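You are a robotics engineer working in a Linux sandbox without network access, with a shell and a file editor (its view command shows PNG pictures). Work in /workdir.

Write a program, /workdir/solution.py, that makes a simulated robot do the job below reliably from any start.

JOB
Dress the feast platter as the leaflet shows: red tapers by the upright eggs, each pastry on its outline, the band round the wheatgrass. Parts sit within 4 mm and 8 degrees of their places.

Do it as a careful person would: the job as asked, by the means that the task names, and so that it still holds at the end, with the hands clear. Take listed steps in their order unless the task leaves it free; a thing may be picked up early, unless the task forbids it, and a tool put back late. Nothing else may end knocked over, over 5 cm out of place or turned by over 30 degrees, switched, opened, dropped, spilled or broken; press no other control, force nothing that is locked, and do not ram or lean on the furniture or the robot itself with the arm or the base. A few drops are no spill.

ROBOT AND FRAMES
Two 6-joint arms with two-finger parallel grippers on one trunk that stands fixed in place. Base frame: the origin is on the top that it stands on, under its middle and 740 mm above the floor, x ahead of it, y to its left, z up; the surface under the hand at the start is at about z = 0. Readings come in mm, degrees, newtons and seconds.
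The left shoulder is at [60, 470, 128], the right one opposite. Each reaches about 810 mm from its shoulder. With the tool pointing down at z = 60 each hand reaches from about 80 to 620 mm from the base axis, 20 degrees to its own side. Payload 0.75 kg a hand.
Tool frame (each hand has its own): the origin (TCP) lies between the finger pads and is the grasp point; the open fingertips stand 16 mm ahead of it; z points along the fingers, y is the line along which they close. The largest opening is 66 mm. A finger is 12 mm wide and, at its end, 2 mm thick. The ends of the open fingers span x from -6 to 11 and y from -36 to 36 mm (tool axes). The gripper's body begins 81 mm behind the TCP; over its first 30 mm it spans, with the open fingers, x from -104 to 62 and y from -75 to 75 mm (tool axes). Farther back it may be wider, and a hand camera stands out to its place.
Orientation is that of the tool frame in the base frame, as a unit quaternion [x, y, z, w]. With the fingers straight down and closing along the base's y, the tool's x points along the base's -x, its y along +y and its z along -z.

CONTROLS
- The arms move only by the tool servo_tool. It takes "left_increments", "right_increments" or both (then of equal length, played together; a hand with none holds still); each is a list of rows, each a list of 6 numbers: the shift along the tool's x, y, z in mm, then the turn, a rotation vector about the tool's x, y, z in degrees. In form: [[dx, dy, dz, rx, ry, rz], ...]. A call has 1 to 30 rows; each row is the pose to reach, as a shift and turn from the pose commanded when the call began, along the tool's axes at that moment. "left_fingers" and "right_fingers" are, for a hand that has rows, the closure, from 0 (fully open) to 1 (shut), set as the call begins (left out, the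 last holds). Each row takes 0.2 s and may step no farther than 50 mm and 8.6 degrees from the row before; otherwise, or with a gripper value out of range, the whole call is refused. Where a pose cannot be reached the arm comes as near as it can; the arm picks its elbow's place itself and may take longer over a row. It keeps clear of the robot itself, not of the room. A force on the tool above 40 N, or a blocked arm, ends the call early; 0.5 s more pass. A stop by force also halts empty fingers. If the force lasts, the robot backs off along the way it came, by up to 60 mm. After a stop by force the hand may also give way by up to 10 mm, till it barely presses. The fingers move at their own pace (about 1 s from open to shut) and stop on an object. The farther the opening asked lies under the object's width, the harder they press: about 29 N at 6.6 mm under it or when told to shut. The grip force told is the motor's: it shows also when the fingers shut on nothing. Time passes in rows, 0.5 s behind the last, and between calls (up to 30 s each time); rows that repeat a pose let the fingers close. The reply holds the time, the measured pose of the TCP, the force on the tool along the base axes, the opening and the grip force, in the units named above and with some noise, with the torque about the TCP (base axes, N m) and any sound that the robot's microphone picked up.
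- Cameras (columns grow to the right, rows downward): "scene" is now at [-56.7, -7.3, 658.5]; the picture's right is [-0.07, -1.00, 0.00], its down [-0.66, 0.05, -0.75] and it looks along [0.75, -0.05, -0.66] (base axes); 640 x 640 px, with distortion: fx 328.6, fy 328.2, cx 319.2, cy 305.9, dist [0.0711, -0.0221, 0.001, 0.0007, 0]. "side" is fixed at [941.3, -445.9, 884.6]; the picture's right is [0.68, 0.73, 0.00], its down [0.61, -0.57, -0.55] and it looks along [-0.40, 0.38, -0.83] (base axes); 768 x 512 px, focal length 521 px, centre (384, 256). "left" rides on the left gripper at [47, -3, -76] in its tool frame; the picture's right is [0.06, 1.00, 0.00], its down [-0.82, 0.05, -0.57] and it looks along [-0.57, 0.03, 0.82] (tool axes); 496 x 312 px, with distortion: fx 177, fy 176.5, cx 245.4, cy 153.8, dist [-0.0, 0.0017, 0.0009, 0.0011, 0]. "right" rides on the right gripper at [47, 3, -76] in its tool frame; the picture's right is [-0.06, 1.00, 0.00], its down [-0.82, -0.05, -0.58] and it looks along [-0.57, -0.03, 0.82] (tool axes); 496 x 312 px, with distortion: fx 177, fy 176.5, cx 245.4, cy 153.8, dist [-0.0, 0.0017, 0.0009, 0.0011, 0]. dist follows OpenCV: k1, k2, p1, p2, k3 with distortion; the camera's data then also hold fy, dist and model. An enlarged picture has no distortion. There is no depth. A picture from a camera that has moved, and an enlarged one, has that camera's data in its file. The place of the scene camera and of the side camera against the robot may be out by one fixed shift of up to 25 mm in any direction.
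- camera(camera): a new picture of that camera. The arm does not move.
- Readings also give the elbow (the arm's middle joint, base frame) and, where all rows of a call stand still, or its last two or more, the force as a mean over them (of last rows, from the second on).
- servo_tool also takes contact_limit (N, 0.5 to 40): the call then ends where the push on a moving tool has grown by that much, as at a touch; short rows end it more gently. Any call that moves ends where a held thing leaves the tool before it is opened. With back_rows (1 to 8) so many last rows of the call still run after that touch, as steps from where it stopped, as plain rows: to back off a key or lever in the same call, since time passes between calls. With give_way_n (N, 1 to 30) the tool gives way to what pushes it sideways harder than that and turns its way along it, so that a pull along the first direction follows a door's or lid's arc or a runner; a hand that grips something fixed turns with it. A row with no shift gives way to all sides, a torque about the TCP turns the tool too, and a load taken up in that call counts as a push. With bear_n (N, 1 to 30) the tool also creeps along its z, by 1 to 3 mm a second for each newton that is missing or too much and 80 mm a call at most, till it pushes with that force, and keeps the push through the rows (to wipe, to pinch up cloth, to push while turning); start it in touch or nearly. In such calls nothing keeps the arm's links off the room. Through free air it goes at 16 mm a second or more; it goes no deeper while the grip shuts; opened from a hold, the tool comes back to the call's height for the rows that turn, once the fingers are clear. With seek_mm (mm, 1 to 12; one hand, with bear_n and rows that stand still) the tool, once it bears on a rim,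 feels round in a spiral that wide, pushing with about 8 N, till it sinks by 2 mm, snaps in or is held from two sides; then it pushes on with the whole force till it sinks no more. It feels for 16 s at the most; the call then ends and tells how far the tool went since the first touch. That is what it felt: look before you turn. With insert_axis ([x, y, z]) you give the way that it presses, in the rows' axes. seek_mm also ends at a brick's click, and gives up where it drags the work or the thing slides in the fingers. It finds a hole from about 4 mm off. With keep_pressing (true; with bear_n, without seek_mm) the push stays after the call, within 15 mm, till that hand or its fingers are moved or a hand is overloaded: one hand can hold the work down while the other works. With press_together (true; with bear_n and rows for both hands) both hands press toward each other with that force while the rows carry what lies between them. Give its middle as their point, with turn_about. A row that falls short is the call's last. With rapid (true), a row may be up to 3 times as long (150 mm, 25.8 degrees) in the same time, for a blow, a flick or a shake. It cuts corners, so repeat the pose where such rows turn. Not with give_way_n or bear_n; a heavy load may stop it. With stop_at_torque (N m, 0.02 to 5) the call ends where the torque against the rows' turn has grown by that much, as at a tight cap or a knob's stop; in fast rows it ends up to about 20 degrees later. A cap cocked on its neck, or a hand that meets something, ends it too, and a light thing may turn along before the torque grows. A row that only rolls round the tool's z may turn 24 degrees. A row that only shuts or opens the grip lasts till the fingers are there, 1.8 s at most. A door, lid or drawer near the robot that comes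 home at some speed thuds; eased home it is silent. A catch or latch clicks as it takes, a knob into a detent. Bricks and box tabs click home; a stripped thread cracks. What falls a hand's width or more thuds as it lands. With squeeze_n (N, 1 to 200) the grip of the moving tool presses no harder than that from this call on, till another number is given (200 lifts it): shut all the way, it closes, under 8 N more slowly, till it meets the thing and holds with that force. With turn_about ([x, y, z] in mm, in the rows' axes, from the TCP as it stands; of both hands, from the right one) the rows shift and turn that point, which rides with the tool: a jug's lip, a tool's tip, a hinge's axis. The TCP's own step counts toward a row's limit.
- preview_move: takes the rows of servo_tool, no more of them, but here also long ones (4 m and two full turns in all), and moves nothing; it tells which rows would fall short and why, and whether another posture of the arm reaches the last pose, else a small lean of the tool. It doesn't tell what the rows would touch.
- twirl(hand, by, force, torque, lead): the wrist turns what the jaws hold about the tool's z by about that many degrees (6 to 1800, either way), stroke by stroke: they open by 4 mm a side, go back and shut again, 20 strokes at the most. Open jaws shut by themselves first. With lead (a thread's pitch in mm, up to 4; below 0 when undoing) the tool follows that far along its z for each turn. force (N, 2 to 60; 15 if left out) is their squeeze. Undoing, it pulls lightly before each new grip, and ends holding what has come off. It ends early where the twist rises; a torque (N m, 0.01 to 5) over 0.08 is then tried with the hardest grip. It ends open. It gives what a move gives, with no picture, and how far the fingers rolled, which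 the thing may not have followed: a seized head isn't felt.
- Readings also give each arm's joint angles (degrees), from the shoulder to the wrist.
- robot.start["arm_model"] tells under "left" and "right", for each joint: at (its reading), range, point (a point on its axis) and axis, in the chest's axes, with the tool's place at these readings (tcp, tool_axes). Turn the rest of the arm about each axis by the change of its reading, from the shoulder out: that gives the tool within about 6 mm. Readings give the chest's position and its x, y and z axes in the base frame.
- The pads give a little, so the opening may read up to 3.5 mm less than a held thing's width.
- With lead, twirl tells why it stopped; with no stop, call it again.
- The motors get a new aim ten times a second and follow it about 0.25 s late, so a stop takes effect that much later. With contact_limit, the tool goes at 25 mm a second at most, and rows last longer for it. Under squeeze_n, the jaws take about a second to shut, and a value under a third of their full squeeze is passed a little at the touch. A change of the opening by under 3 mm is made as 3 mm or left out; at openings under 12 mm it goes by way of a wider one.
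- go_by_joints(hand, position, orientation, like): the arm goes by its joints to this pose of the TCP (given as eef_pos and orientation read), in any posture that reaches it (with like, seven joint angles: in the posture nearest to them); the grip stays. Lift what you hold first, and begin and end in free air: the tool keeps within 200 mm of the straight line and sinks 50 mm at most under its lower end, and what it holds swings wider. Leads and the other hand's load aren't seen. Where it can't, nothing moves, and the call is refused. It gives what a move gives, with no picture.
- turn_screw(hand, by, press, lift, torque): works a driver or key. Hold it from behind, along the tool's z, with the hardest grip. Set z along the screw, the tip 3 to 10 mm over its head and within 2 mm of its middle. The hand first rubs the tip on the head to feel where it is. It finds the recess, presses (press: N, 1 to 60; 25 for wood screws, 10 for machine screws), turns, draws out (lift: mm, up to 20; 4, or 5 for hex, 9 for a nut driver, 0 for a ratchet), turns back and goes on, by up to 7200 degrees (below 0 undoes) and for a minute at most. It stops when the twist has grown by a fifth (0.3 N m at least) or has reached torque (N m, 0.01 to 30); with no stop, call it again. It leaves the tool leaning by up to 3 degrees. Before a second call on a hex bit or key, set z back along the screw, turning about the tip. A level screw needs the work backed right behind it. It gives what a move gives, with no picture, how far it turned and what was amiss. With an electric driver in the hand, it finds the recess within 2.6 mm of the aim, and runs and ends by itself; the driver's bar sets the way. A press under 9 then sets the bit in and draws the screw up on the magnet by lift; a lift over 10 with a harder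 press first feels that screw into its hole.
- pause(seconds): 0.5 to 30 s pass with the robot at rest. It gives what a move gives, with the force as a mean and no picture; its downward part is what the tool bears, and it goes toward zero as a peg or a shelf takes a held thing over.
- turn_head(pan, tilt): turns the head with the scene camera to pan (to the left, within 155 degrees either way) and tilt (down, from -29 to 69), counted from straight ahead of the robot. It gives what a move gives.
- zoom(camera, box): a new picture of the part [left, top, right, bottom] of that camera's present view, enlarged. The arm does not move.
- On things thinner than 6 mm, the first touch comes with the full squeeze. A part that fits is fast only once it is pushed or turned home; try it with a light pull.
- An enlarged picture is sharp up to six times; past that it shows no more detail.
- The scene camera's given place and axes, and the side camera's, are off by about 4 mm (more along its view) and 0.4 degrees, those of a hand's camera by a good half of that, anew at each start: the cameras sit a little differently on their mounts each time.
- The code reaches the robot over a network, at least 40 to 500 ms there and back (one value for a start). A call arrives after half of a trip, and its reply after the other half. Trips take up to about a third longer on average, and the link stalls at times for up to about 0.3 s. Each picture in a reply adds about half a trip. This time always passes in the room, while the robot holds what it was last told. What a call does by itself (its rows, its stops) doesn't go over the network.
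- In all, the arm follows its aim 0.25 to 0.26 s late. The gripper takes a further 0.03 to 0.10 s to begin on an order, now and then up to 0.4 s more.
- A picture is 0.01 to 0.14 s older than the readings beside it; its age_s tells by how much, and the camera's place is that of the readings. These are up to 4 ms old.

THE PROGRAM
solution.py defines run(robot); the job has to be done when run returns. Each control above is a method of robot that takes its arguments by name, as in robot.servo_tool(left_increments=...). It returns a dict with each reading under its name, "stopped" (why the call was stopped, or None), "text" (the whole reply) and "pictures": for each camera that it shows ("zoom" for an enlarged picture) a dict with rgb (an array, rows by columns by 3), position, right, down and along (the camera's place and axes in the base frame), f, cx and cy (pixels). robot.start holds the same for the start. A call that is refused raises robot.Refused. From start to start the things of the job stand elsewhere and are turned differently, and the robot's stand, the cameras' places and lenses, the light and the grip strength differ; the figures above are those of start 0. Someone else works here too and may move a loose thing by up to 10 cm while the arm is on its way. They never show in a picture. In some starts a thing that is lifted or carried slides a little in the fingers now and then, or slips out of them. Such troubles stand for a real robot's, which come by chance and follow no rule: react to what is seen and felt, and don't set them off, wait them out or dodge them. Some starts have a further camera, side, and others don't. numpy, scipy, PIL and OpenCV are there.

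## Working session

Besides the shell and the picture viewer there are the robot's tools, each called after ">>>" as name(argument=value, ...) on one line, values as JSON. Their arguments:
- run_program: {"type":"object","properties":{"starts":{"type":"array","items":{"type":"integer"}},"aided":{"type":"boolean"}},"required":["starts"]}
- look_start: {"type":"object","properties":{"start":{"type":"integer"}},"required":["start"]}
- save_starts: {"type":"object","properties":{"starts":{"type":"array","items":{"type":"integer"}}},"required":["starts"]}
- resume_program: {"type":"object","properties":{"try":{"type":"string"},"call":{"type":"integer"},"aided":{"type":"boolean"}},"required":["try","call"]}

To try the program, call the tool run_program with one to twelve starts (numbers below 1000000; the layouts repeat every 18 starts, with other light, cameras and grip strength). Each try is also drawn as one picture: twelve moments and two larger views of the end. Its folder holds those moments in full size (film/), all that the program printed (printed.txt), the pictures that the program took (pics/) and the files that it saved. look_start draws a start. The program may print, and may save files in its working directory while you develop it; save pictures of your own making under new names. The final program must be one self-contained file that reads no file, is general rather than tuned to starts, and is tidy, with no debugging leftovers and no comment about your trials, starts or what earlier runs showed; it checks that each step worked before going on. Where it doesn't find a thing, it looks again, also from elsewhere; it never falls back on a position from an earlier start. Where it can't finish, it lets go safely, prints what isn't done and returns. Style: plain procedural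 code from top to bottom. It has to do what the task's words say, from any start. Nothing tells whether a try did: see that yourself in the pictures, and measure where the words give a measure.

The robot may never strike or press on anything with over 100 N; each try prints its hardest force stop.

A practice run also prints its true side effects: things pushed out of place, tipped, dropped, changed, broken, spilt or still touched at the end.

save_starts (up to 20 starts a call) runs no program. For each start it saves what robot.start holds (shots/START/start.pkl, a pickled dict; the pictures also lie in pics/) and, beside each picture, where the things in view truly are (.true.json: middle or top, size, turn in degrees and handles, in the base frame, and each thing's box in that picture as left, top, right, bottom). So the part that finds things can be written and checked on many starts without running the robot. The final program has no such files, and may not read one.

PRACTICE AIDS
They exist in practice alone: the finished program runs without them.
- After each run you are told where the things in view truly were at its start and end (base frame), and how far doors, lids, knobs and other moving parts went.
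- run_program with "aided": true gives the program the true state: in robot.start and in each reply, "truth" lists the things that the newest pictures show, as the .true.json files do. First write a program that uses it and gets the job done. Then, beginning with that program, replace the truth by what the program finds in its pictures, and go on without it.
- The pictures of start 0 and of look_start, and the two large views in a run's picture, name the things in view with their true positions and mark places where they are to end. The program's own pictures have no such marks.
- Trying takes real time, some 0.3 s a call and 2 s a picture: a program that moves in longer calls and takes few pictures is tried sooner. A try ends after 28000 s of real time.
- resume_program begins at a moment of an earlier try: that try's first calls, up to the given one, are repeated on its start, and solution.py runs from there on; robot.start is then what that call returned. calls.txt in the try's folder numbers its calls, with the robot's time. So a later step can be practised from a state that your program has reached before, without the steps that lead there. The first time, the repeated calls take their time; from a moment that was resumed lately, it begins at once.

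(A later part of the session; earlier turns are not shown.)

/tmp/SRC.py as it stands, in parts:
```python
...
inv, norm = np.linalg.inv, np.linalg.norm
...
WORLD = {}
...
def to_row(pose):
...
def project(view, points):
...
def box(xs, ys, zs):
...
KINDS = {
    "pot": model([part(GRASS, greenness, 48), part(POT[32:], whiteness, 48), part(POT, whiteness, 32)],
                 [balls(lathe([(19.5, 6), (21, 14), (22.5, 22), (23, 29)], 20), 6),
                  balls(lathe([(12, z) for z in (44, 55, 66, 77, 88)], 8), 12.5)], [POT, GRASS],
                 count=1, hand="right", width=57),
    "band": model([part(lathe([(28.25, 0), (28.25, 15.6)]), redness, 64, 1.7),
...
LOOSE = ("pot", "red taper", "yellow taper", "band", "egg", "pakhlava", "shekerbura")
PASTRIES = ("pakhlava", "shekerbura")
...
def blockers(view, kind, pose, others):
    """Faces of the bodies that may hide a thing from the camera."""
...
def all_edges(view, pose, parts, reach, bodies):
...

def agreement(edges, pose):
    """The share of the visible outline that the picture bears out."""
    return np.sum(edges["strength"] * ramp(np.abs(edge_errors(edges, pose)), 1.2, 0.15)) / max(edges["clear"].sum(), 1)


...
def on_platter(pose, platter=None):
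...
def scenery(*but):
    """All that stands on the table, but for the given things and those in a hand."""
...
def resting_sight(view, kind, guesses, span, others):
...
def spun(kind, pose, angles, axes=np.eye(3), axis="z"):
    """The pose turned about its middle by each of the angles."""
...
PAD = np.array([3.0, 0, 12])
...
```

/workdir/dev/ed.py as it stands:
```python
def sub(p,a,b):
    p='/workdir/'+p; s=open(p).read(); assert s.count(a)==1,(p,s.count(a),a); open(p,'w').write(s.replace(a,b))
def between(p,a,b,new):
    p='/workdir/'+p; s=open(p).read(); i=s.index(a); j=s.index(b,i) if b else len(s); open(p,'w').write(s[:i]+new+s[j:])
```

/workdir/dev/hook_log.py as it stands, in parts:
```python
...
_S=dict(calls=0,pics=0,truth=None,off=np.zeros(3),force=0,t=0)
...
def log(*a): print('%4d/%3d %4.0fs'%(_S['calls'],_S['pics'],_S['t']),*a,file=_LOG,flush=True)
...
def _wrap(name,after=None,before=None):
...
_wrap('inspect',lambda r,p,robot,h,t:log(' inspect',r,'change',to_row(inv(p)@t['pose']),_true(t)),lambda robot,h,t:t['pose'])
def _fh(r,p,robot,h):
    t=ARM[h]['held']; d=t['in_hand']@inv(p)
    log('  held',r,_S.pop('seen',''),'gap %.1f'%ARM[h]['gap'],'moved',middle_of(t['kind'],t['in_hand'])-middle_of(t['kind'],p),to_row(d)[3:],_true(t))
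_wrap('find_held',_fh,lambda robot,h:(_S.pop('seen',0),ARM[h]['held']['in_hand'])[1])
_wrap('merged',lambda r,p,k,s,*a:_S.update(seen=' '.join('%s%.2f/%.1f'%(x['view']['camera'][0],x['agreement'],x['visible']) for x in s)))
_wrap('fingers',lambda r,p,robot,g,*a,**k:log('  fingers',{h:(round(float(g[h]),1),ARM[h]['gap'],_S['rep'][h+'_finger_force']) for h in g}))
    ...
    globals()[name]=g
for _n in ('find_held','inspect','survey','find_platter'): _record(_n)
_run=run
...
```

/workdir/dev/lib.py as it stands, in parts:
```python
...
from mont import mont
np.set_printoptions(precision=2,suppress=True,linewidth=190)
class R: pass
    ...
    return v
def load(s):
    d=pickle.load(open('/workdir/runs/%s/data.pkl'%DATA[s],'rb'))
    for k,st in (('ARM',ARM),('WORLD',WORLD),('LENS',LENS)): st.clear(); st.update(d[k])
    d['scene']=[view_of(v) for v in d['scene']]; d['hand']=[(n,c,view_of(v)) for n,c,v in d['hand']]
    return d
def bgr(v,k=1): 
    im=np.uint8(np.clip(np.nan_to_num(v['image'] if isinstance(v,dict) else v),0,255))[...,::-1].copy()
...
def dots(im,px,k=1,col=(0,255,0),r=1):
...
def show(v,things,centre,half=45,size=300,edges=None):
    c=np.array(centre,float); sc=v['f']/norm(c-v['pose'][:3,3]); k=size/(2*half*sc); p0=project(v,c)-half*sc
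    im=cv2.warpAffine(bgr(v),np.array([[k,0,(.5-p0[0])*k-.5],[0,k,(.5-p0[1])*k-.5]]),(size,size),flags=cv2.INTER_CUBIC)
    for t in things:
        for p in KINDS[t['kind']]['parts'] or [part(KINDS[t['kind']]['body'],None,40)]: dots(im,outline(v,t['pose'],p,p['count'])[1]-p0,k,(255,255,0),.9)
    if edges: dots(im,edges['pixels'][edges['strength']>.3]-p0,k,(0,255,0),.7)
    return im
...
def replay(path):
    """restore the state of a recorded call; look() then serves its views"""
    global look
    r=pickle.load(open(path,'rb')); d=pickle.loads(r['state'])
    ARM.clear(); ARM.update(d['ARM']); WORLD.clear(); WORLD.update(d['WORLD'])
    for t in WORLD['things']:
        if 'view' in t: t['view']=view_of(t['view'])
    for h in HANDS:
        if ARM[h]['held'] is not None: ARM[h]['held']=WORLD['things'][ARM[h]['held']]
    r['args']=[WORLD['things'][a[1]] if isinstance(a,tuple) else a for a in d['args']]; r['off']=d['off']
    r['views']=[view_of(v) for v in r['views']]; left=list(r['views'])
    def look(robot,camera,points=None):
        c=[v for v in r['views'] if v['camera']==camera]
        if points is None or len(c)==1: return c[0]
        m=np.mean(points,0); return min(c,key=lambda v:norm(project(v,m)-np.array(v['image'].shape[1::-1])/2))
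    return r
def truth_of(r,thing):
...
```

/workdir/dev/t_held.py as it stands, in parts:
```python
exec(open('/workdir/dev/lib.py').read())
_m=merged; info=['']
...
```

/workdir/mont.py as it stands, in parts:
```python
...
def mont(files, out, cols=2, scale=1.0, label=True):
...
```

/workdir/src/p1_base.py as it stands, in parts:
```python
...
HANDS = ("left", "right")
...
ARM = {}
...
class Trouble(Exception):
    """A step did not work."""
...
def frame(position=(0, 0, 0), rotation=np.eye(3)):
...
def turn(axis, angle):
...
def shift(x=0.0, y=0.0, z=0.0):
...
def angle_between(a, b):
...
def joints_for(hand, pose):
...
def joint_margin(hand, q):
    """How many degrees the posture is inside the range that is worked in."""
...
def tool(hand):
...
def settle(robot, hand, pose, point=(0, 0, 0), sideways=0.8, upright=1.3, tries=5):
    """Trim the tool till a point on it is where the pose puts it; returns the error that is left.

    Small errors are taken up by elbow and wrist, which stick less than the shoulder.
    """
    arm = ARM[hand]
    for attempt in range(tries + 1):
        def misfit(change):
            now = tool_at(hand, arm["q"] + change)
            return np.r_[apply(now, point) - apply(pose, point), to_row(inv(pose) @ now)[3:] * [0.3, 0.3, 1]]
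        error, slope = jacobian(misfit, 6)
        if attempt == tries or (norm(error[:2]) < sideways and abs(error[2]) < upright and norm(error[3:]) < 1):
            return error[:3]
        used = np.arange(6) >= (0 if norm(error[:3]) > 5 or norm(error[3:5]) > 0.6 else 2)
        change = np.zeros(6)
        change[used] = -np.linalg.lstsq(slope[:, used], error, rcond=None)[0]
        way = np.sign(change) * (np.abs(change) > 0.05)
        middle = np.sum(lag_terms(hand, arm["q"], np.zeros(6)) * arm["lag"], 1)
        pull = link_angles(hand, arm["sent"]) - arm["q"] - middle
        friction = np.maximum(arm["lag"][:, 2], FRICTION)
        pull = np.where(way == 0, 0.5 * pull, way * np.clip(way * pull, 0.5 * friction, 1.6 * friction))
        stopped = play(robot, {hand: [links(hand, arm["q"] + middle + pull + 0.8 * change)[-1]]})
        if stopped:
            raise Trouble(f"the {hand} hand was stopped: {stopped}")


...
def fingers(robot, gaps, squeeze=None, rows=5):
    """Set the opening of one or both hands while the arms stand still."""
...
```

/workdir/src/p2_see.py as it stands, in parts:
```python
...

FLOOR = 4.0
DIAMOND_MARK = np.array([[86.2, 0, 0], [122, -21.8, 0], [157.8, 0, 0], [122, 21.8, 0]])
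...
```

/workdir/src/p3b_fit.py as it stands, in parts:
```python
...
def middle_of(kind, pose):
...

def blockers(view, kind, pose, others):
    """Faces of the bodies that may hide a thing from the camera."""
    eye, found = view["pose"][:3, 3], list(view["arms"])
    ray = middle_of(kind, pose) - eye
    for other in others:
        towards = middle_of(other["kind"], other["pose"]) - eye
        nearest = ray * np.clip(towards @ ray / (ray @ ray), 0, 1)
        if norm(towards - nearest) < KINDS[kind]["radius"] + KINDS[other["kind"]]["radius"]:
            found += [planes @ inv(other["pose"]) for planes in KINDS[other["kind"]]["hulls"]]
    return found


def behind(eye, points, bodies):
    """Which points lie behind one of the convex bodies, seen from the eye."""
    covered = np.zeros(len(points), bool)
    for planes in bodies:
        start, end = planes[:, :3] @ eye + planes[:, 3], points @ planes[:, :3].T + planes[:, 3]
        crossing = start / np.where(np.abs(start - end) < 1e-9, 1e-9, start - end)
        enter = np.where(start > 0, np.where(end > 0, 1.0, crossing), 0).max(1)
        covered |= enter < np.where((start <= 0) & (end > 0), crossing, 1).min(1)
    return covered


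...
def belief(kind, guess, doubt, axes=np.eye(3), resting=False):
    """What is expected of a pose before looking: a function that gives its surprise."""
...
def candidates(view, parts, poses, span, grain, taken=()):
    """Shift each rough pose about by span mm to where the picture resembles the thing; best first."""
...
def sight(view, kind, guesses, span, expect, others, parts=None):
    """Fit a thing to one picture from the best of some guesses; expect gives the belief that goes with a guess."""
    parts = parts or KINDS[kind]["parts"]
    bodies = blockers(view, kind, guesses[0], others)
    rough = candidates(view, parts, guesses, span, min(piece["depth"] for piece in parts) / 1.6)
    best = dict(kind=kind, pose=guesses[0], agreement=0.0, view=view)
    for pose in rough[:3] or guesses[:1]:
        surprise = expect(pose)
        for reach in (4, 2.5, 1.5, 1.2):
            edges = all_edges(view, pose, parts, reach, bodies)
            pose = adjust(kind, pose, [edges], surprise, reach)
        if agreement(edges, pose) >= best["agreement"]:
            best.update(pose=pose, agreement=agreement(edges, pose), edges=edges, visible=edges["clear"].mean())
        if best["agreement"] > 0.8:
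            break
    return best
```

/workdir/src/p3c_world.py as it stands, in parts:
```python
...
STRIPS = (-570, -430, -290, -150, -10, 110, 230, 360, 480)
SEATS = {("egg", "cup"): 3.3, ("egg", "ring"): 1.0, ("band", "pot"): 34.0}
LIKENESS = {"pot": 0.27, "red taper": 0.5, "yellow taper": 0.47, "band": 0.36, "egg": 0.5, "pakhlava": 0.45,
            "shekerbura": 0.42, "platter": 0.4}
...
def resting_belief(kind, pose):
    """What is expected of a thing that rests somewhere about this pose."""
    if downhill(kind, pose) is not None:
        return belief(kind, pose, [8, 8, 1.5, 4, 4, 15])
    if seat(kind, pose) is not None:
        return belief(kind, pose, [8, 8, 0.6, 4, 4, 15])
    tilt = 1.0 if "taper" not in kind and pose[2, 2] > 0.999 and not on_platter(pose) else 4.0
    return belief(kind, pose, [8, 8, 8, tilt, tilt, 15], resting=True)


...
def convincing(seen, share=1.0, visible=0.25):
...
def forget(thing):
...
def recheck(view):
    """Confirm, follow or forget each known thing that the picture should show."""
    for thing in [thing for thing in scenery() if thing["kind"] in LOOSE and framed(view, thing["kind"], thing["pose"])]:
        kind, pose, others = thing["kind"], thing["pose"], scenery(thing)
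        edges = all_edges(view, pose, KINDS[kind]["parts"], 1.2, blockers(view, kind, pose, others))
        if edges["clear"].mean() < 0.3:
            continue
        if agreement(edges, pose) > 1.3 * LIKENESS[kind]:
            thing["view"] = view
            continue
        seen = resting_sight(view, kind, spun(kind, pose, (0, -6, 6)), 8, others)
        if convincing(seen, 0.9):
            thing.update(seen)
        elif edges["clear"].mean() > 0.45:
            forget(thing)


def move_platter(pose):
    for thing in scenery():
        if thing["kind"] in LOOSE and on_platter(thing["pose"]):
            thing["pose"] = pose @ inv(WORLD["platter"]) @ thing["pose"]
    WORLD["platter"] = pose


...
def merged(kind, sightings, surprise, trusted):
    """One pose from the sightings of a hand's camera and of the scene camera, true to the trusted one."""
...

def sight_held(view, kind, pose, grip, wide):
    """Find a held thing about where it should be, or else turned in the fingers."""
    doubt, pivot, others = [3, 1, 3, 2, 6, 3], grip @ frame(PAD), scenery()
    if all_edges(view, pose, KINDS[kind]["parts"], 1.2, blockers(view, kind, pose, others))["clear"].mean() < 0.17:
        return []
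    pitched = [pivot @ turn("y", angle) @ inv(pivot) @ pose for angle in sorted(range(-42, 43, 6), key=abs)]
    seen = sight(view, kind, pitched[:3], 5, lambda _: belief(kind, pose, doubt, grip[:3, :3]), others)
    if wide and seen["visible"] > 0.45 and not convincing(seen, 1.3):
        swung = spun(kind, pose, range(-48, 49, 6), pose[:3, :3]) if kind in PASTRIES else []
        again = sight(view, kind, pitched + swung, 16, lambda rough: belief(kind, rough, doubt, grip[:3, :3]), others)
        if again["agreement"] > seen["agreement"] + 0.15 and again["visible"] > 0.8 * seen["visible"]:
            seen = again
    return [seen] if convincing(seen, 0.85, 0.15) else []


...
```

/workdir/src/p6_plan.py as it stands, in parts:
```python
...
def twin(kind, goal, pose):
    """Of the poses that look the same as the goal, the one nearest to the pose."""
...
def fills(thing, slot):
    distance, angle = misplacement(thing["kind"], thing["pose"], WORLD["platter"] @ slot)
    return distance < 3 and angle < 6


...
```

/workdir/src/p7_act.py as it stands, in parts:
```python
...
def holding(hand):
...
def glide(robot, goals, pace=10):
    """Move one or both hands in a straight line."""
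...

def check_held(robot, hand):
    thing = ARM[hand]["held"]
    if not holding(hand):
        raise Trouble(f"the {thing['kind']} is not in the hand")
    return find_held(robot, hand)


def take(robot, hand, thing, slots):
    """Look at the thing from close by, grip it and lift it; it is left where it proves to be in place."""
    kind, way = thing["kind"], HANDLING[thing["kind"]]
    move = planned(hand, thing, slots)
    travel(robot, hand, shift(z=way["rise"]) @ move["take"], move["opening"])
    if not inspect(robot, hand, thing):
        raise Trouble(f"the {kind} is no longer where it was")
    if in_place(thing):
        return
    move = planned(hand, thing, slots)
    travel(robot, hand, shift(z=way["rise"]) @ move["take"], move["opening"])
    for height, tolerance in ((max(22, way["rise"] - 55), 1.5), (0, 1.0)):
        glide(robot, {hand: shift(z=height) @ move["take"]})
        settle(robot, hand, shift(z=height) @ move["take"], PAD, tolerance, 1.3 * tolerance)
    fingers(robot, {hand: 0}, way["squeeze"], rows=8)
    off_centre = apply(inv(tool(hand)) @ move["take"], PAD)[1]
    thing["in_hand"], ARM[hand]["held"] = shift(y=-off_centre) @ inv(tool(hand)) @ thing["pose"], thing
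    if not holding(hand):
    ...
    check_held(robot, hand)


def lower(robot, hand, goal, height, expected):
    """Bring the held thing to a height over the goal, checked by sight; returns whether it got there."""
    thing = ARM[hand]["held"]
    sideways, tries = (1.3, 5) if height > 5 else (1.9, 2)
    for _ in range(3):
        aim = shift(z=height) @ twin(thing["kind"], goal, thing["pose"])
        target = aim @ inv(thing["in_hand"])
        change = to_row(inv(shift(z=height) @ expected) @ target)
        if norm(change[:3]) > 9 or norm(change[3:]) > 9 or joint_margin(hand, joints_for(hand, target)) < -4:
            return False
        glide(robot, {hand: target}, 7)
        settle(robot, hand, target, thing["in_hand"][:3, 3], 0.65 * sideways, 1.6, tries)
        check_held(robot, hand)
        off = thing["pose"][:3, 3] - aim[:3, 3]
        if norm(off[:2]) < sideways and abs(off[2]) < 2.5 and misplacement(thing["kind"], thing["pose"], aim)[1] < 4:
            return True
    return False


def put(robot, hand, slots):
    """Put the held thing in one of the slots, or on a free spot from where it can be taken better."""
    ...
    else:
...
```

View /tmp/m.png

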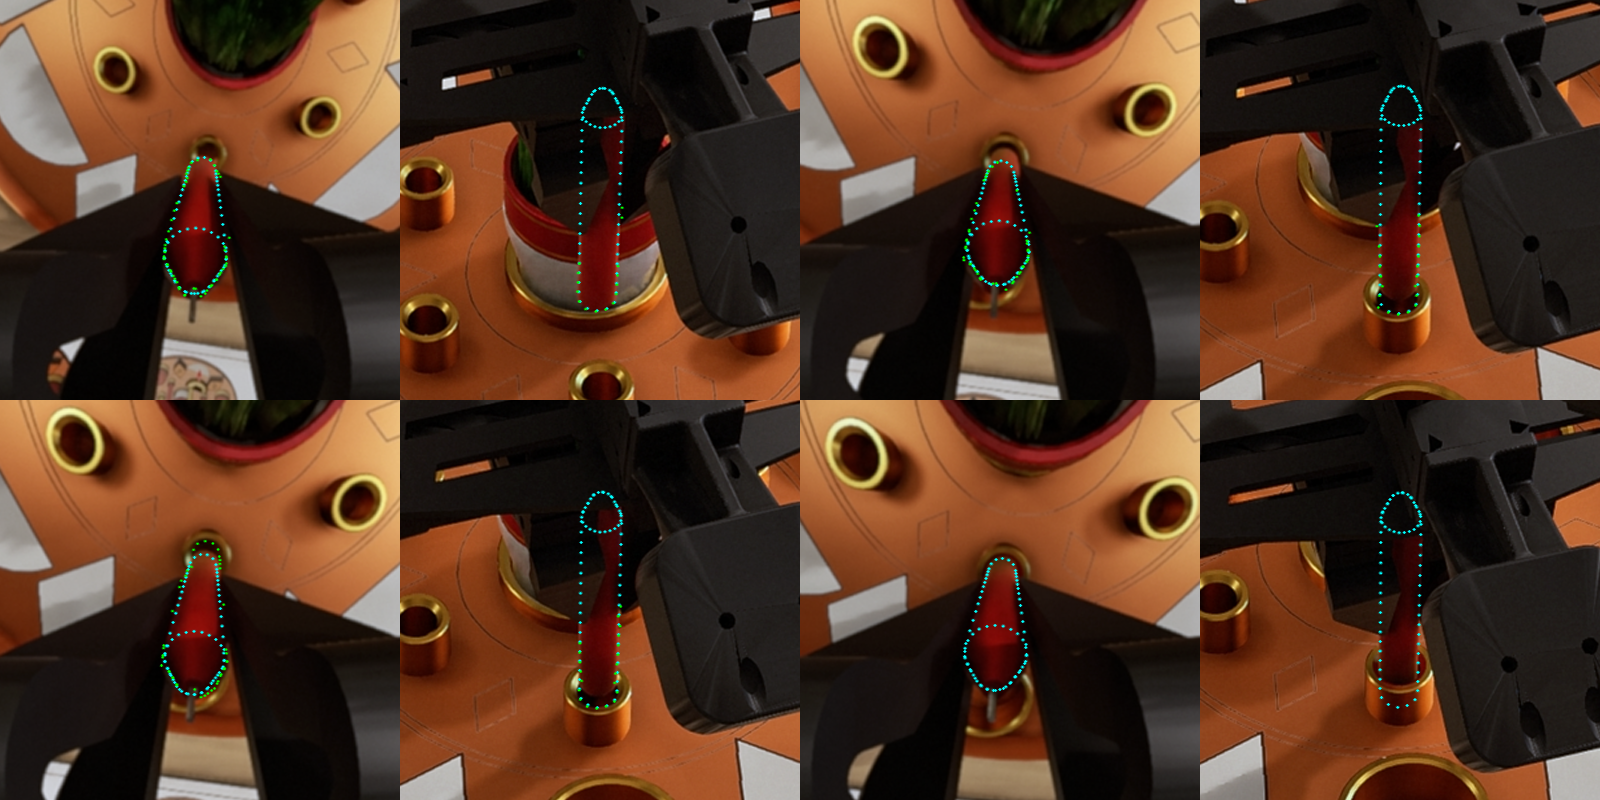

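```bash
cd /workdir && ls runs/013_start0/rec*survey* | sed 's/.*rec//' | tr '\n' ' '; cat > /tmp/d3.py <<'EOF'
exec(open('/workdir/dev/lib.py').read())
run=sys.argv[1]; ims=[]
for n in sys.argv[2:]:
    p=glob.glob('runs/%s/rec%04d_survey.pkl'%(run,int(n)))[0]
    r=replay(p); v=r['views'][0]
    T=[t for t in WORLD['things'] if on_platter(t['pose'])]
    ims.append(show(v,T,WORLD['platter'][:3,3]+[0,0,30],100,600))
    for t in T:
        k=t['kind']; e=all_edges(v,t['pose'],KINDS[k]['parts'],1.2,blockers(v,k,t['pose'],scenery(t)))
        s=resting_sight(v,k,spun(k,t['pose'],(0,-6,6)),8,scenery(t))
        print(n,k,'clear %.2f agree %.2f'%(e['clear'].mean(),agreement(e,t['pose'])),'refit %.2f'%s['agreement'],to_row(inv(t['pose'])@s['pose']))
        dots(ims[-1],(e['pixels'][e['strength']>.3]-project(v,WORLD['platter'][:3,3]+[0,0,30]))*(3/(v['f']/norm(WORLD['platter'][:3,3]+[0,0,30]-v['pose'][:3,3])))+300,1,(0,255,0),.8)
mont(ims,'/tmp/m.png',3,1)
EOF
python3 /tmp/d3.py 013_start0 311 427 479
```

```text
0010_survey.pkl 0036_survey.pkl 0060_survey.pkl 0084_survey.pkl 0087_survey.pkl 0117_survey.pkl 0120_survey.pkl 0227_survey.pkl 0311_survey.pkl 0427_survey.pkl 0479_survey.pkl 0587_survey.pkl 311 pot clear 0.49 agree 0.40 refit 0.31 [-2.62 -1.59  0.09  0.21  0.18 -7.35]
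311 red taper clear 0.82 agree 0.30 refit 0.39 [ 3.79 -0.82  0.12  1.18  0.73  1.22]
311 band clear 0.42 agree 0.61 refit 0.60 [-0.03 -0.23 -0.   -0.53  0.1  -0.88]
427 pot clear 0.54 agree 0.38 refit 0.27 [-2.52 -1.8   0.09  0.1  -0.04 -8.1 ]
427 band clear 0.47 agree 0.55 refit 0.52 [-0.04 -0.11  0.   -0.5   0.24  4.77]
479 pot clear 0.65 agree 0.26 refit 0.31 [ 1.66  4.36 -0.53  0.85  1.21  1.02]
479 yellow taper clear 0.82 agree 0.37 refit 0.74 [-1.6   2.92  0.03  1.22  0.91  6.94]
479 band clear 0.21 agree 0.68 refit 0.70 [-0.19 -0.24  0.24  0.15 -0.01  5.84]
```

View /tmp/m.png

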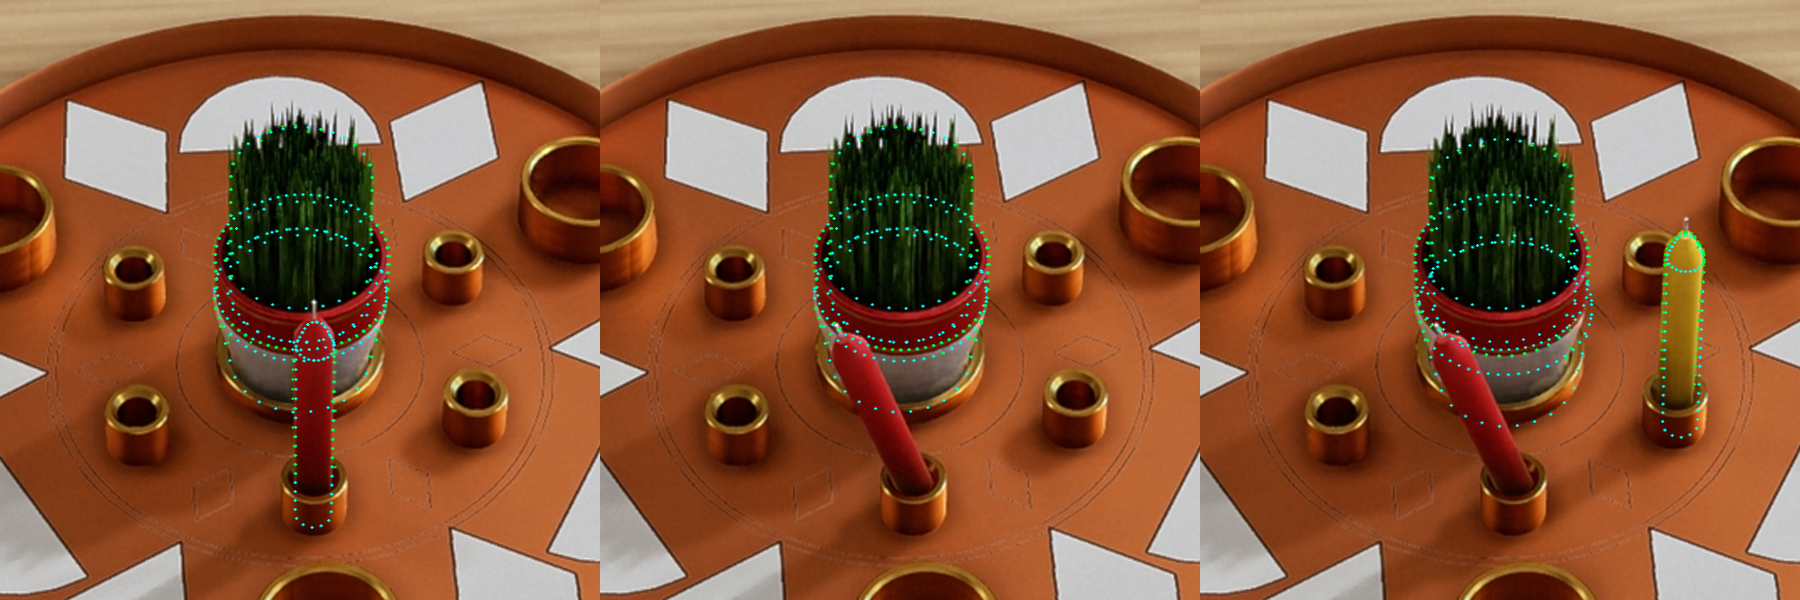

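```bash
cd /workdir
cat > /tmp/e.py <<'EOF'
exec(open('/workdir/dev/ed.py').read())
sub('src/p2_see.py','FLOOR = 4.0','FLOOR = 5.0')
between('src/p3b_fit.py','def blockers(','def behind','''def look_alike(kind, other):
    """Whether the other thing makes this one's outline hard to tell, even from behind it."""
    theirs, mine = KINDS[other]["parts"], KINDS[kind]["parts"]
    return kind in LOOSE and (theirs[0]["tint"] is mine[0]["tint"] if theirs else other in ("socket", "ring"))


def blockers(view, kind, pose, others):
    """Faces of the bodies that may hide a thing's outline from the camera."""
    eye, found = view["pose"][:3, 3], list(view["arms"])
    ray = middle_of(kind, pose) - eye
    for other in others:
        its_pose, towards = other["pose"], middle_of(other["kind"], other["pose"]) - eye
        scale = min(1, 0.6 * norm(ray) / norm(towards)) if look_alike(kind, other["kind"]) else 1
        nearest = ray * np.clip(scale * towards @ ray / (ray @ ray), 0, 1)
        if norm(scale * towards - nearest) < KINDS[kind]["radius"] + KINDS[other["kind"]]["radius"]:
            its_pose = frame(eye, scale * np.eye(3)) @ frame(-eye) @ its_pose
            found += [planes @ inv(its_pose) for planes in KINDS[other["kind"]]["hulls"]]
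    return found


''')
sub('src/p3c_world.py','("band", "pot"): 34.0','("band", "pot"): 35.5')
sub('src/p3c_world.py','''    tilt = 1.0 if "taper" not in kind and pose[2, 2] > 0.999 and not on_platter(pose) else 4.0
''','''    tilt = 1.0 if pose[2, 2] > 0.999 and not on_platter(pose) else 4.0
''')
between('src/p3c_world.py','''        if agreement(edges, pose) > 1.3''','def move_platter','''        support, thing["view"] = agreement(edges, pose), view
        if support < 1.3 * LIKENESS[kind]:
            seen = resting_sight(view, kind, spun(kind, pose, (0, -6, 6)), 8, others)
            if convincing(seen, 0.9) and seen["agreement"] > support + 0.12:
                thing.update(seen)
            elif support < 0.55 * LIKENESS[kind] and edges["clear"].mean() > 0.45:
                forget(thing)


''')
between('src/p3c_world.py','def sight_held(',None,'''FIRM, SLACK = [1, 0.7, 1, 1, 1.2, 1.5], [3, 1, 3, 2, 6, 3]


def sight_held(view, kind, poses, span, doubt, grip):
    return sight(view, kind, poses, span, lambda rough: belief(kind, rough, doubt, grip[:3, :3]), scenery())


def support(sightings):
    """The share of all visible outline that the pictures bear out."""
    return np.average([seen["agreement"] for seen in sightings], weights=[seen["visible"] + 0.01 for seen in sightings])


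def has_slid(robot, hand, measure):
    """Look whether the held thing has moved in the fingers; it is measured anew if so, or if asked."""
    thing, grip = ARM[hand]["held"], tool(hand)
    kind, pose, pivot = thing["kind"], grip @ thing["in_hand"], grip @ frame(PAD)
    span = middle_of(kind, pose) + (KINDS[kind]["radius"] + 6) * box(*[(-0.8, 0.8)] * 3)
    views = [look(robot, camera, span) for camera in (("scene",) if kind == "pot" else (hand, "scene")[:1 + measure])]
    sightings, slid = [sight_held(view, kind, [pose], 0, FIRM, grip) for view in views], False
    if support(sightings) < 1.3 * LIKENESS[kind] and sightings[0]["visible"] > 0.3:
        guesses = [pivot @ turn("y", angle) @ inv(pivot) @ pose for angle in sorted(range(-42, 43, 6), key=abs)]
        guesses += spun(kind, pose, range(-48, 49, 6), pose[:3, :3]) if kind in PASTRIES else []
        first = max((sight_held(views[0], kind, guesses[:count], reach, SLACK, grip) for count, reach in ((3, 5), (99, 16))),
                    key=lambda seen: seen["agreement"] * min(seen["visible"], sightings[0]["visible"]))
        again = [first] + [sight_held(view, kind, [first["pose"]], 5, SLACK, grip) for view in views[1:]]
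        if convincing(first, 0.85) and support(again) > support(sightings) + 0.14:
            sightings, slid = again, True
    sightings = [seen for seen in sightings if convincing(seen, 0.7, 0.15)]
    if sightings and (slid or measure):
        pose = merged(kind, sightings, belief(kind, pose, SLACK if slid else FIRM, grip[:3, :3]), "scene")
    thing["pose"], thing["in_hand"] = pose, inv(grip) @ pose
    return slid
''')
sub('src/p3c_world.py','support, thing["view"] = agreement(edges, pose), view\n        if support <','borne, thing["view"] = agreement(edges, pose), view\n        if borne <')
sub('src/p3c_world.py','> support + 0.12','> borne + 0.12')
sub('src/p3c_world.py','elif support < 0.55','elif borne < 0.55')
sub('src/p3b_fit.py','best = dict(kind=kind, pose=guesses[0], agreement=0.0, view=view)','best = dict(kind=kind, agreement=0.0, view=view)')
sub('src/p3b_fit.py','''    rough = candidates(view, parts, guesses, span, min(piece["depth"] for piece in parts) / 1.6)
''','''    rough = span and candidates(view, parts, guesses, span, min(piece["depth"] for piece in parts) / 1.6)
''')
sub('src/p3b_fit.py','for pose in rough[:3] or guesses[:1]:','for pose in (rough or guesses[:1])[:3]:')
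between('src/p7_act.py','def check_held(','def take(','''def check_held(robot, hand, measure=True):
    """Whether the thing is held as it was; trouble where it is gone."""
    if not holding(hand):
        raise Trouble(f"the {ARM[hand]['held']['kind']} is not in the hand")
    return not has_slid(robot, hand, measure)


''')
between('src/p7_act.py','def lower(','def put(','''def lower(robot, hand, goal, height, expected):
    """Bring the held thing to a height over the goal; returns whether it got there unmoved in the fingers."""
    thing = ARM[hand]["held"]
    sideways, tries = (1.3, 6) if height > 5 else (2.0, 2)
    target = shift(z=height) @ twin(thing["kind"], goal, thing["pose"]) @ inv(thing["in_hand"])
    change = to_row(inv(shift(z=height) @ expected) @ target)
    if norm(change[:3]) > 9 or norm(change[3:]) > 9 or joint_margin(hand, joints_for(hand, target)) < -4:
        return False
    glide(robot, {hand: target}, 7)
    off = settle(robot, hand, target, thing["in_hand"][:3, 3], 0.6 * sideways, 1.6, tries)
    if norm(off) > 7:
        raise Trouble(f"something is in the way of the {thing['kind']}")
    return check_held(robot, hand, False) and norm(off[:2]) < sideways and abs(off[2]) < 3


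''')
sub('src/p1_base.py','''        if attempt == tries or (''','''        blocked = attempt > 1 and norm(error[:3]) > 7
        if attempt == tries or blocked or (''')
sub('src/p6_plan.py','return distance < 3 and angle < 6','return distance < (3 if thing["kind"] in PASTRIES else 4) and angle < 6')
# dev tools
sub('dev/hook_log.py',"def _fh(r,p,robot,h):","def _fh(r,p,robot,h,m):")
sub('dev/hook_log.py',"log('  held',r,","log('  held','SLID' if r else '',")
sub('dev/hook_log.py',"_wrap('find_held',_fh,lambda robot,h:","_wrap('has_slid',_fh,lambda robot,h,m:")
sub('dev/hook_log.py',"_wrap('merged',lambda r,p,k,s,*a:_S.update(seen=' '.join('%s%.2f/%.1f'%(x['view']['camera'][0],x['agreement'],x['visible']) for x in s)))","_wrap('sight_held',lambda x,p,*a:_S.update(seen=_S.get('seen','')+' %s%.2f/%.1f'%(x['view']['camera'][0],x['agreement'],x['visible'])))")
sub('dev/hook_log.py',"('find_held','inspect'","('has_slid','inspect'")
sub('dev/lib.py',"def load(s):","""def refloor(views=()):
    D=shift(z=FLOOR-WORLD['platter'][2,3])
    if D[2,3]==0: return
    WORLD['platter']=D@WORLD['platter']; WORLD['scene']=D@WORLD['scene']
    for h in HANDS: ARM[h]['base']=D@ARM[h]['base']
    for t in WORLD.get('things',[]):
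        if on_platter(t['pose']): t['pose']=D@t['pose']
    for v in list(views)+[t['view'] for t in WORLD.get('things',[]) if 'view' in t]:
        v['pose']=D@v['pose']; v['arms']=[p@inv(D) for p in v['arms']]
        if 'tool' in v: v['tool']=D@v['tool']
def load(s):""")
sub('dev/lib.py',"for n,c,v in d['hand']]\n","for n,c,v in d['hand']]\n    refloor(d['scene']+[x[2] for x in d['hand']])\n")
sub('dev/lib.py',"left=list(r['views'])","refloor(r['views'])")
EOF
python3 /tmp/e.py && cat > dev/t_held.py <<'EOF'
exec(open('/workdir/dev/lib.py').read())
_m=sight_held; info=['']
def sight_held(*a):
    x=_m(*a); info[0]+=' %s%.2f/%.1f'%(x['view']['camera'][0],x['agreement'],x['visible']); return x
for run in sys.argv[1:]:
    last=None
    for p in sorted(glob.glob('runs/%s/rec*'%run)):
        if 'inspect' in p: last=None
        if 'held' not in p and 'slid' not in p: continue
        r=replay(p); h=r['args'][0]; t=ARM[h]['held']
        if last is not None: t['in_hand']=last
        else: first=t['in_hand']; n=0
        n+=1
        if n>6: continue
        t['pose']=tool(h)@t['in_hand']; info[0]=''; m=r['args'][1] if len(r['args'])>1 else n<3; s=has_slid(None,h,m); last=t['in_hand']; tr=truth_of(r,t); k=t['kind']
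        print(os.path.basename(p)[3:7],k,'SLID'*s,info[0],'since pick',middle_of(k,last)-middle_of(k,first),to_row(last@inv(first))[3:],'' if tr is None else 'err %s %d %d'%(middle_of(k,t['pose'])-tr['centre']-r['off'],round(angle_between(t['pose'][:3,2],[0,0,1])),tr['tilt']))
EOF
sed -i 's/precision=2/precision=1/' dev/lib.py; python3 dev/t_held.py 013_start0; python3 /tmp/d3.py 013_start0 311 427 479
```

```text
0070 pot   s0.34/1.0 s0.32/1.0 s0.35/1.0 since pick [ 0.   0.  -0.2] [-0.1  0.4  0. ] err [ 1.9  0.7 -4.2] 1 0
0073 pot   s0.48/0.5 since pick [-0.3 -0.1  0. ] [-0.2  0.6 -0.3] err [-0.  -0.2 -4.8] 1 1
0077 pot   s0.63/0.5 since pick [-0.3 -0.1  0. ] [-0.2  0.6 -0.3] err [-0.1 -0.  -4.9] 0 0
0080 pot   s0.51/0.5 since pick [-0.3 -0.1  0. ] [-0.2  0.6 -0.3] err [-0.3 -0.2 -4.7] 1 1
0100 band   r0.57/1.0 s0.46/1.0 since pick [-0.6  0.6 -0.3] [-0.1 -1.8 -0.2] err [ 1.2  0.7 -0.2] 0 1
0104 band   r0.66/0.8 s0.47/0.5 since pick [-0.9  0.3 -0.4] [-0.5 -1.5 -0.7] err [ 0.4 -0.   0.1] 2 3
0107 band   r0.66/0.8 since pick [-0.9  0.3 -0.4] [-0.5 -1.5 -0.7] err [-0.   0.4  0.3] 2 1
0112 band   r0.00/0.0 since pick [-0.9  0.3 -0.4] [-0.5 -1.5 -0.7] err [ 0.3 -0.9 -4. ] 2 0
0130 red taper   r0.45/1.0 s0.76/0.7 r0.50/1.0 r0.50/1.0 s0.70/0.7 since pick [ 0.6 -0.1  0.1] [-0.8 -0.4 -0.4] err [ 1.2 -1.3 -0.6] 2 0
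0135 red taper   r0.63/0.6 s0.87/0.2 since pick [ 0.9 -0.2 -0.1] [-0.5  0.4 -0.2] err [ 0.8  0.3 -0.5] 1 1
0138 red taper   r0.39/0.5 r0.40/0.5 r0.40/0.5 since pick [ 0.9 -0.2 -0.1] [-0.5  0.4 -0.2] err [0.2 0.3 0.6] 1 1
0143 red taper   r0.21/0.5 r0.26/0.5 r0.26/0.5 since pick [ 0.9 -0.2 -0.1] [-0.5  0.4 -0.2] err [-0.1  0.2 -1.1] 4 4
0148 red taper   r0.38/0.4 r0.44/0.4 r0.45/0.4 since pick [ 0.9 -0.2 -0.1] [-0.5  0.4 -0.2] err [ 0.3  0.1 -1.1] 1 1
0152 red taper   r0.75/0.6 since pick [ 0.9 -0.2 -0.1] [-0.5  0.4 -0.2] err [-0.1  0.3 -1. ] 1 1
0237 red taper   r0.50/1.0 s0.64/0.8 r0.61/1.0 r0.61/1.0 s0.67/0.8 since pick [ 0.5 -0.5 -0.1] [-0.4 -0.4 -0.3] err [ 2.3 -0.6 -0.5] 2 1
0242 red taper   r0.56/0.6 s0.87/0.2 r0.62/0.5 r0.70/0.4 s0.60/0.2 since pick [ 1.5 -0.5 -0.4] [-0.5  0.7 -0.3] err [ 0.  -0.2 -0.7] 1 2
0245 red taper SLID  r0.34/0.4 r0.39/0.4 r0.60/0.6 since pick [4.1 0.2 1.4] [ 1.2 -7.4  0.3] err [ 2.9  0.7 -2.1] 9 1
0253 red taper   r0.44/0.5 r0.55/0.6 r0.45/0.4 since pick [4.1 0.2 1.4] [ 1.2 -7.4  0.3] err [ 3.5  0.3 -1.4] 9 1
0256 red taper   r0.46/0.5 r0.54/0.6 r0.38/0.5 since pick [4.1 0.2 1.4] [ 1.2 -7.4  0.3] err [ 3.1 -0.4 -2.1] 10 1
0260 red taper SLID  r0.48/0.5 r0.66/0.6 r0.71/0.5 since pick [ 1.9  0.1 -0.3] [-0.5  1.8 -0.8] err [ 0.6 -0.4 -0.4] 1 1
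0325 red taper   r0.41/1.0 s0.71/0.7 r0.62/1.0 r0.61/1.0 s0.67/0.7 since pick [ 0.8 -0.   0. ] [-0.2 -0.9 -0.2] err [ 1.9 -0.8 -1. ] 2 1
0330 red taper   r0.44/0.6 s0.67/0.2 r0.51/0.7 r0.48/0.5 s0.72/0.2 since pick [ 1.  -0.1 -0.1] [ 0.2 -1.  -0.1] err [ 1.1 -0.3 -1.2] 0 1
0338 red taper   r0.45/0.6 r0.51/0.7 r0.51/0.7 since pick [ 1.  -0.1 -0.1] [ 0.2 -1.  -0.1] err [-0.3 -0.6 -1.3] 1 2
0346 red taper   r0.43/0.5 r0.49/0.6 r0.49/0.6 since pick [ 1.  -0.1 -0.1] [ 0.2 -1.  -0.1] err [ 0.4  0.3 -1.5] 0 1
0354 red taper   r0.38/0.6 r0.43/0.8 r0.41/0.7 since pick [ 1.  -0.1 -0.1] [ 0.2 -1.  -0.1] err [ 1.2 -0.4 -1.3] 1 2
0358 red taper   r0.55/0.6 r0.57/0.7 r0.67/0.3 since pick [ 1.  -0.1 -0.1] [ 0.2 -1.  -0.1] err [ 1.3  0.  -0.5] 0 1
0446 yellow taper   r0.51/1.0 s0.78/0.6 since pick [0.8 0.1 0.7] [-0.4 -0.3  0.1] err [ 2.2 -0.6 -2. ] 2 1
0450 yellow taper   r0.44/0.9 s0.79/0.2 r0.53/1.0 r0.54/1.0 s0.89/0.2 since pick [1.1 0.2 0.2] [-0.3  0.1  0.1] err [ 0.5 -0.4 -0.7] 1 1
0456 yellow taper   r0.46/0.8 r0.52/0.9 r0.56/0.9 since pick [1.1 0.2 0.2] [-0.3  0.1  0.1] err [ 0.2  0.3 -1.3] 0 1
0464 yellow taper   r0.57/0.8 r0.64/0.8 r0.64/0.8 since pick [1.1 0.2 0.2] [-0.3  0.1  0.1] err [ 0.2 -0.5 -2.2] 7 8
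0469 yellow taper   r0.52/0.8 r0.53/0.8 r0.55/0.9 since pick [1.1 0.2 0.2] [-0.3  0.1  0.1] err [ 0.2  0.3 -1. ] 1 1
0474 yellow taper   r0.48/0.7 r0.51/0.7 r0.51/0.9 since pick [1.1 0.2 0.2] [-0.3  0.1  0.1] err [ 0.3 -0.6 -1. ] 1 0
0498 red taper   r0.47/1.0 s0.55/1.0 r0.51/1.0 r0.49/1.0 s0.57/1.0 since pick [-0.  -0.2 -0.2] [ 0.8 -0.5  0.3] err [ 4.1 -0.8 -0.3] 3 1
0503 red taper   r0.38/0.6 s0.49/0.3 r0.37/0.6 r0.37/0.6 s0.40/0.2 since pick [ 0.8 -0.7  0.2] [ 1.2 -0.7  0.5] err [-1.4  0.3 -1.4] 2 6
0511 red taper   r0.50/0.4 r0.52/0.4 r0.52/0.4 since pick [ 0.8 -0.7  0.2] [ 1.2 -0.7  0.5] err [-1.6  0.  -0.9] 1 7
0519 red taper SLID  r0.03/0.4 r0.57/0.6 r0.56/0.6 since pick [-1.6 -0.7 -1.6] [1.2 8.2 0.3] err [-3.6 -1.1  0.4] 4 15
0525 red taper   r0.55/0.5 r0.64/0.5 r0.64/0.5 since pick [-1.6 -0.7 -1.6] [1.2 8.2 0.3] err [-3.8 -1.1  0. ] 4 16
0530 red taper SLID  r0.60/0.8 r0.77/0.8 r0.76/0.8 since pick [ 2.  -0.5 -1.5] [-0.2 17.7  0.2] err [ 0.2 -0.9  0.8] 2 4
0601 red taper   r0.51/1.0 s0.53/0.9 r0.54/1.0 r0.54/1.0 s0.57/1.0 since pick [ 0.1 -0.1  0.1] [ 0.2 -0.6 -0. ] err [ 4.8 -1.7  0. ] 5 1
0606 red taper SLID  r0.59/0.5 s0.47/0.2 r0.67/0.5 r0.67/0.5 s0.83/0.2 since pick [2.4 0.1 0.7] [-0.1  4.4 -0.3] err [-0.2 -0.7 -0.8] 5 5
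0611 red taper   r0.48/0.4 r0.52/0.4 r0.44/0.4 since pick [2.4 0.1 0.7] [-0.1  4.4 -0.3] err [ 0.2 -0.1 -1.2] 1 0
0619 red taper   r0.46/0.4 r0.50/0.4 r0.50/0.4 since pick [2.4 0.1 0.7] [-0.1  4.4 -0.3] err [ 0.2 -0.6 -1.3] 3 2
0623 red taper   r0.42/0.4 r0.43/0.4 r0.43/0.3 since pick [2.4 0.1 0.7] [-0.1  4.4 -0.3] err [-0.  -0.7 -1.2] 0 0
0627 red taper   r0.76/0.6 since pick [2.4 0.1 0.7] [-0.1  4.4 -0.3] err [-0.2 -0.8 -0.9] 2 1
311 pot clear 0.49 agree 0.40 refit 0.31 [-2.6 -1.6  0.1  0.2  0.2 -7.4]
311 red taper clear 0.46 agree 0.47 refit 0.47 [ 3.5 -1.   0.1  0.8  0.7  1.3]
311 band clear 0.42 agree 0.61 refit 0.64 [-0.7 -1.6  1.5 -0.3  0.1 -6.1]
427 pot clear 0.54 agree 0.38 refit 0.27 [-2.5 -1.8  0.1  0.1 -0.  -8.1]
427 band clear 0.47 agree 0.55 refit 0.57 [-0.6 -1.4  1.5 -0.1  0.   4.6]
479 pot clear 0.65 agree 0.26 refit 0.31 [ 1.7  4.4 -0.5  0.9  1.2  1. ]
479 yellow taper clear 0.57 agree 0.44 refit 0.83 [-1.9  2.7 -0.   0.9  1.5  2.2]
479 band clear 0.21 agree 0.68 refit 0.69 [-0.8 -1.7  1.7 -0.5  0.1 -0.4]
```

```bash
cd /workdir && cat > /tmp/d4.py <<'EOF'
exec(open('/workdir/dev/lib.py').read())
run=sys.argv[1]; ims=[]; last=None
for n in sys.argv[2:]:
    p=[x for x in glob.glob('runs/%s/rec%04d_*.pkl'%(run,int(n))) if 'held' in x or 'slid' in x][0]
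    r=replay(p); h=r['args'][0]; t=ARM[h]['held']; k=t['kind']
    if last is not None and n[0]=='0': t['in_hand']=last
    pose=tool(h)@t['in_hand']; v=r['views'][0]
    s=sight_held(v,k,[pose],0,FIRM,tool(h)); print(n,s['agreement'],to_row(t['in_hand']),to_row(inv(tool(h))@s['pose']))
    ims.append(show(v,[s],middle_of(k,pose),32,500,s['edges'])); last=t['in_hand']
mont(ims,'/tmp/m.png',3,1)
EOF
python3 /tmp/d4.py 013_start0 237 0242 0245 450 0456 0474
```

```text
237 0.5001771439128171 [ -3.8  -0.   51.5   0.2 170.    0.1] [ -3.9  -0.4  51.5   0.4 169.4  -0.3]
0242 0.5638768343005722 [ -3.8  -0.   51.5   0.2 170.    0.1] [ -3.3   0.1  51.7   0.5 170.   -0.6]
0245 0.2915777733078703 [ -3.8  -0.   51.5   0.2 170.    0.1] [ -3.7  -0.2  51.4   0.2 170.2   0.2]
450 0.44460513339681945 [   5.2    0.6   55.6    0.2 -179.8    1.2] [   5.     0.3   55.5    0.2 -179.7    0.9]
0456 0.4825123334014248 [   5.2    0.6   55.6    0.2 -179.8    1.2] [   4.9    1.    55.4    0.2 -179.7    1.4]
0474 0.4971255396069945 [   5.2    0.6   55.6    0.2 -179.8    1.2] [   5.     0.9   55.7    0.2 -180.     1.4]
```

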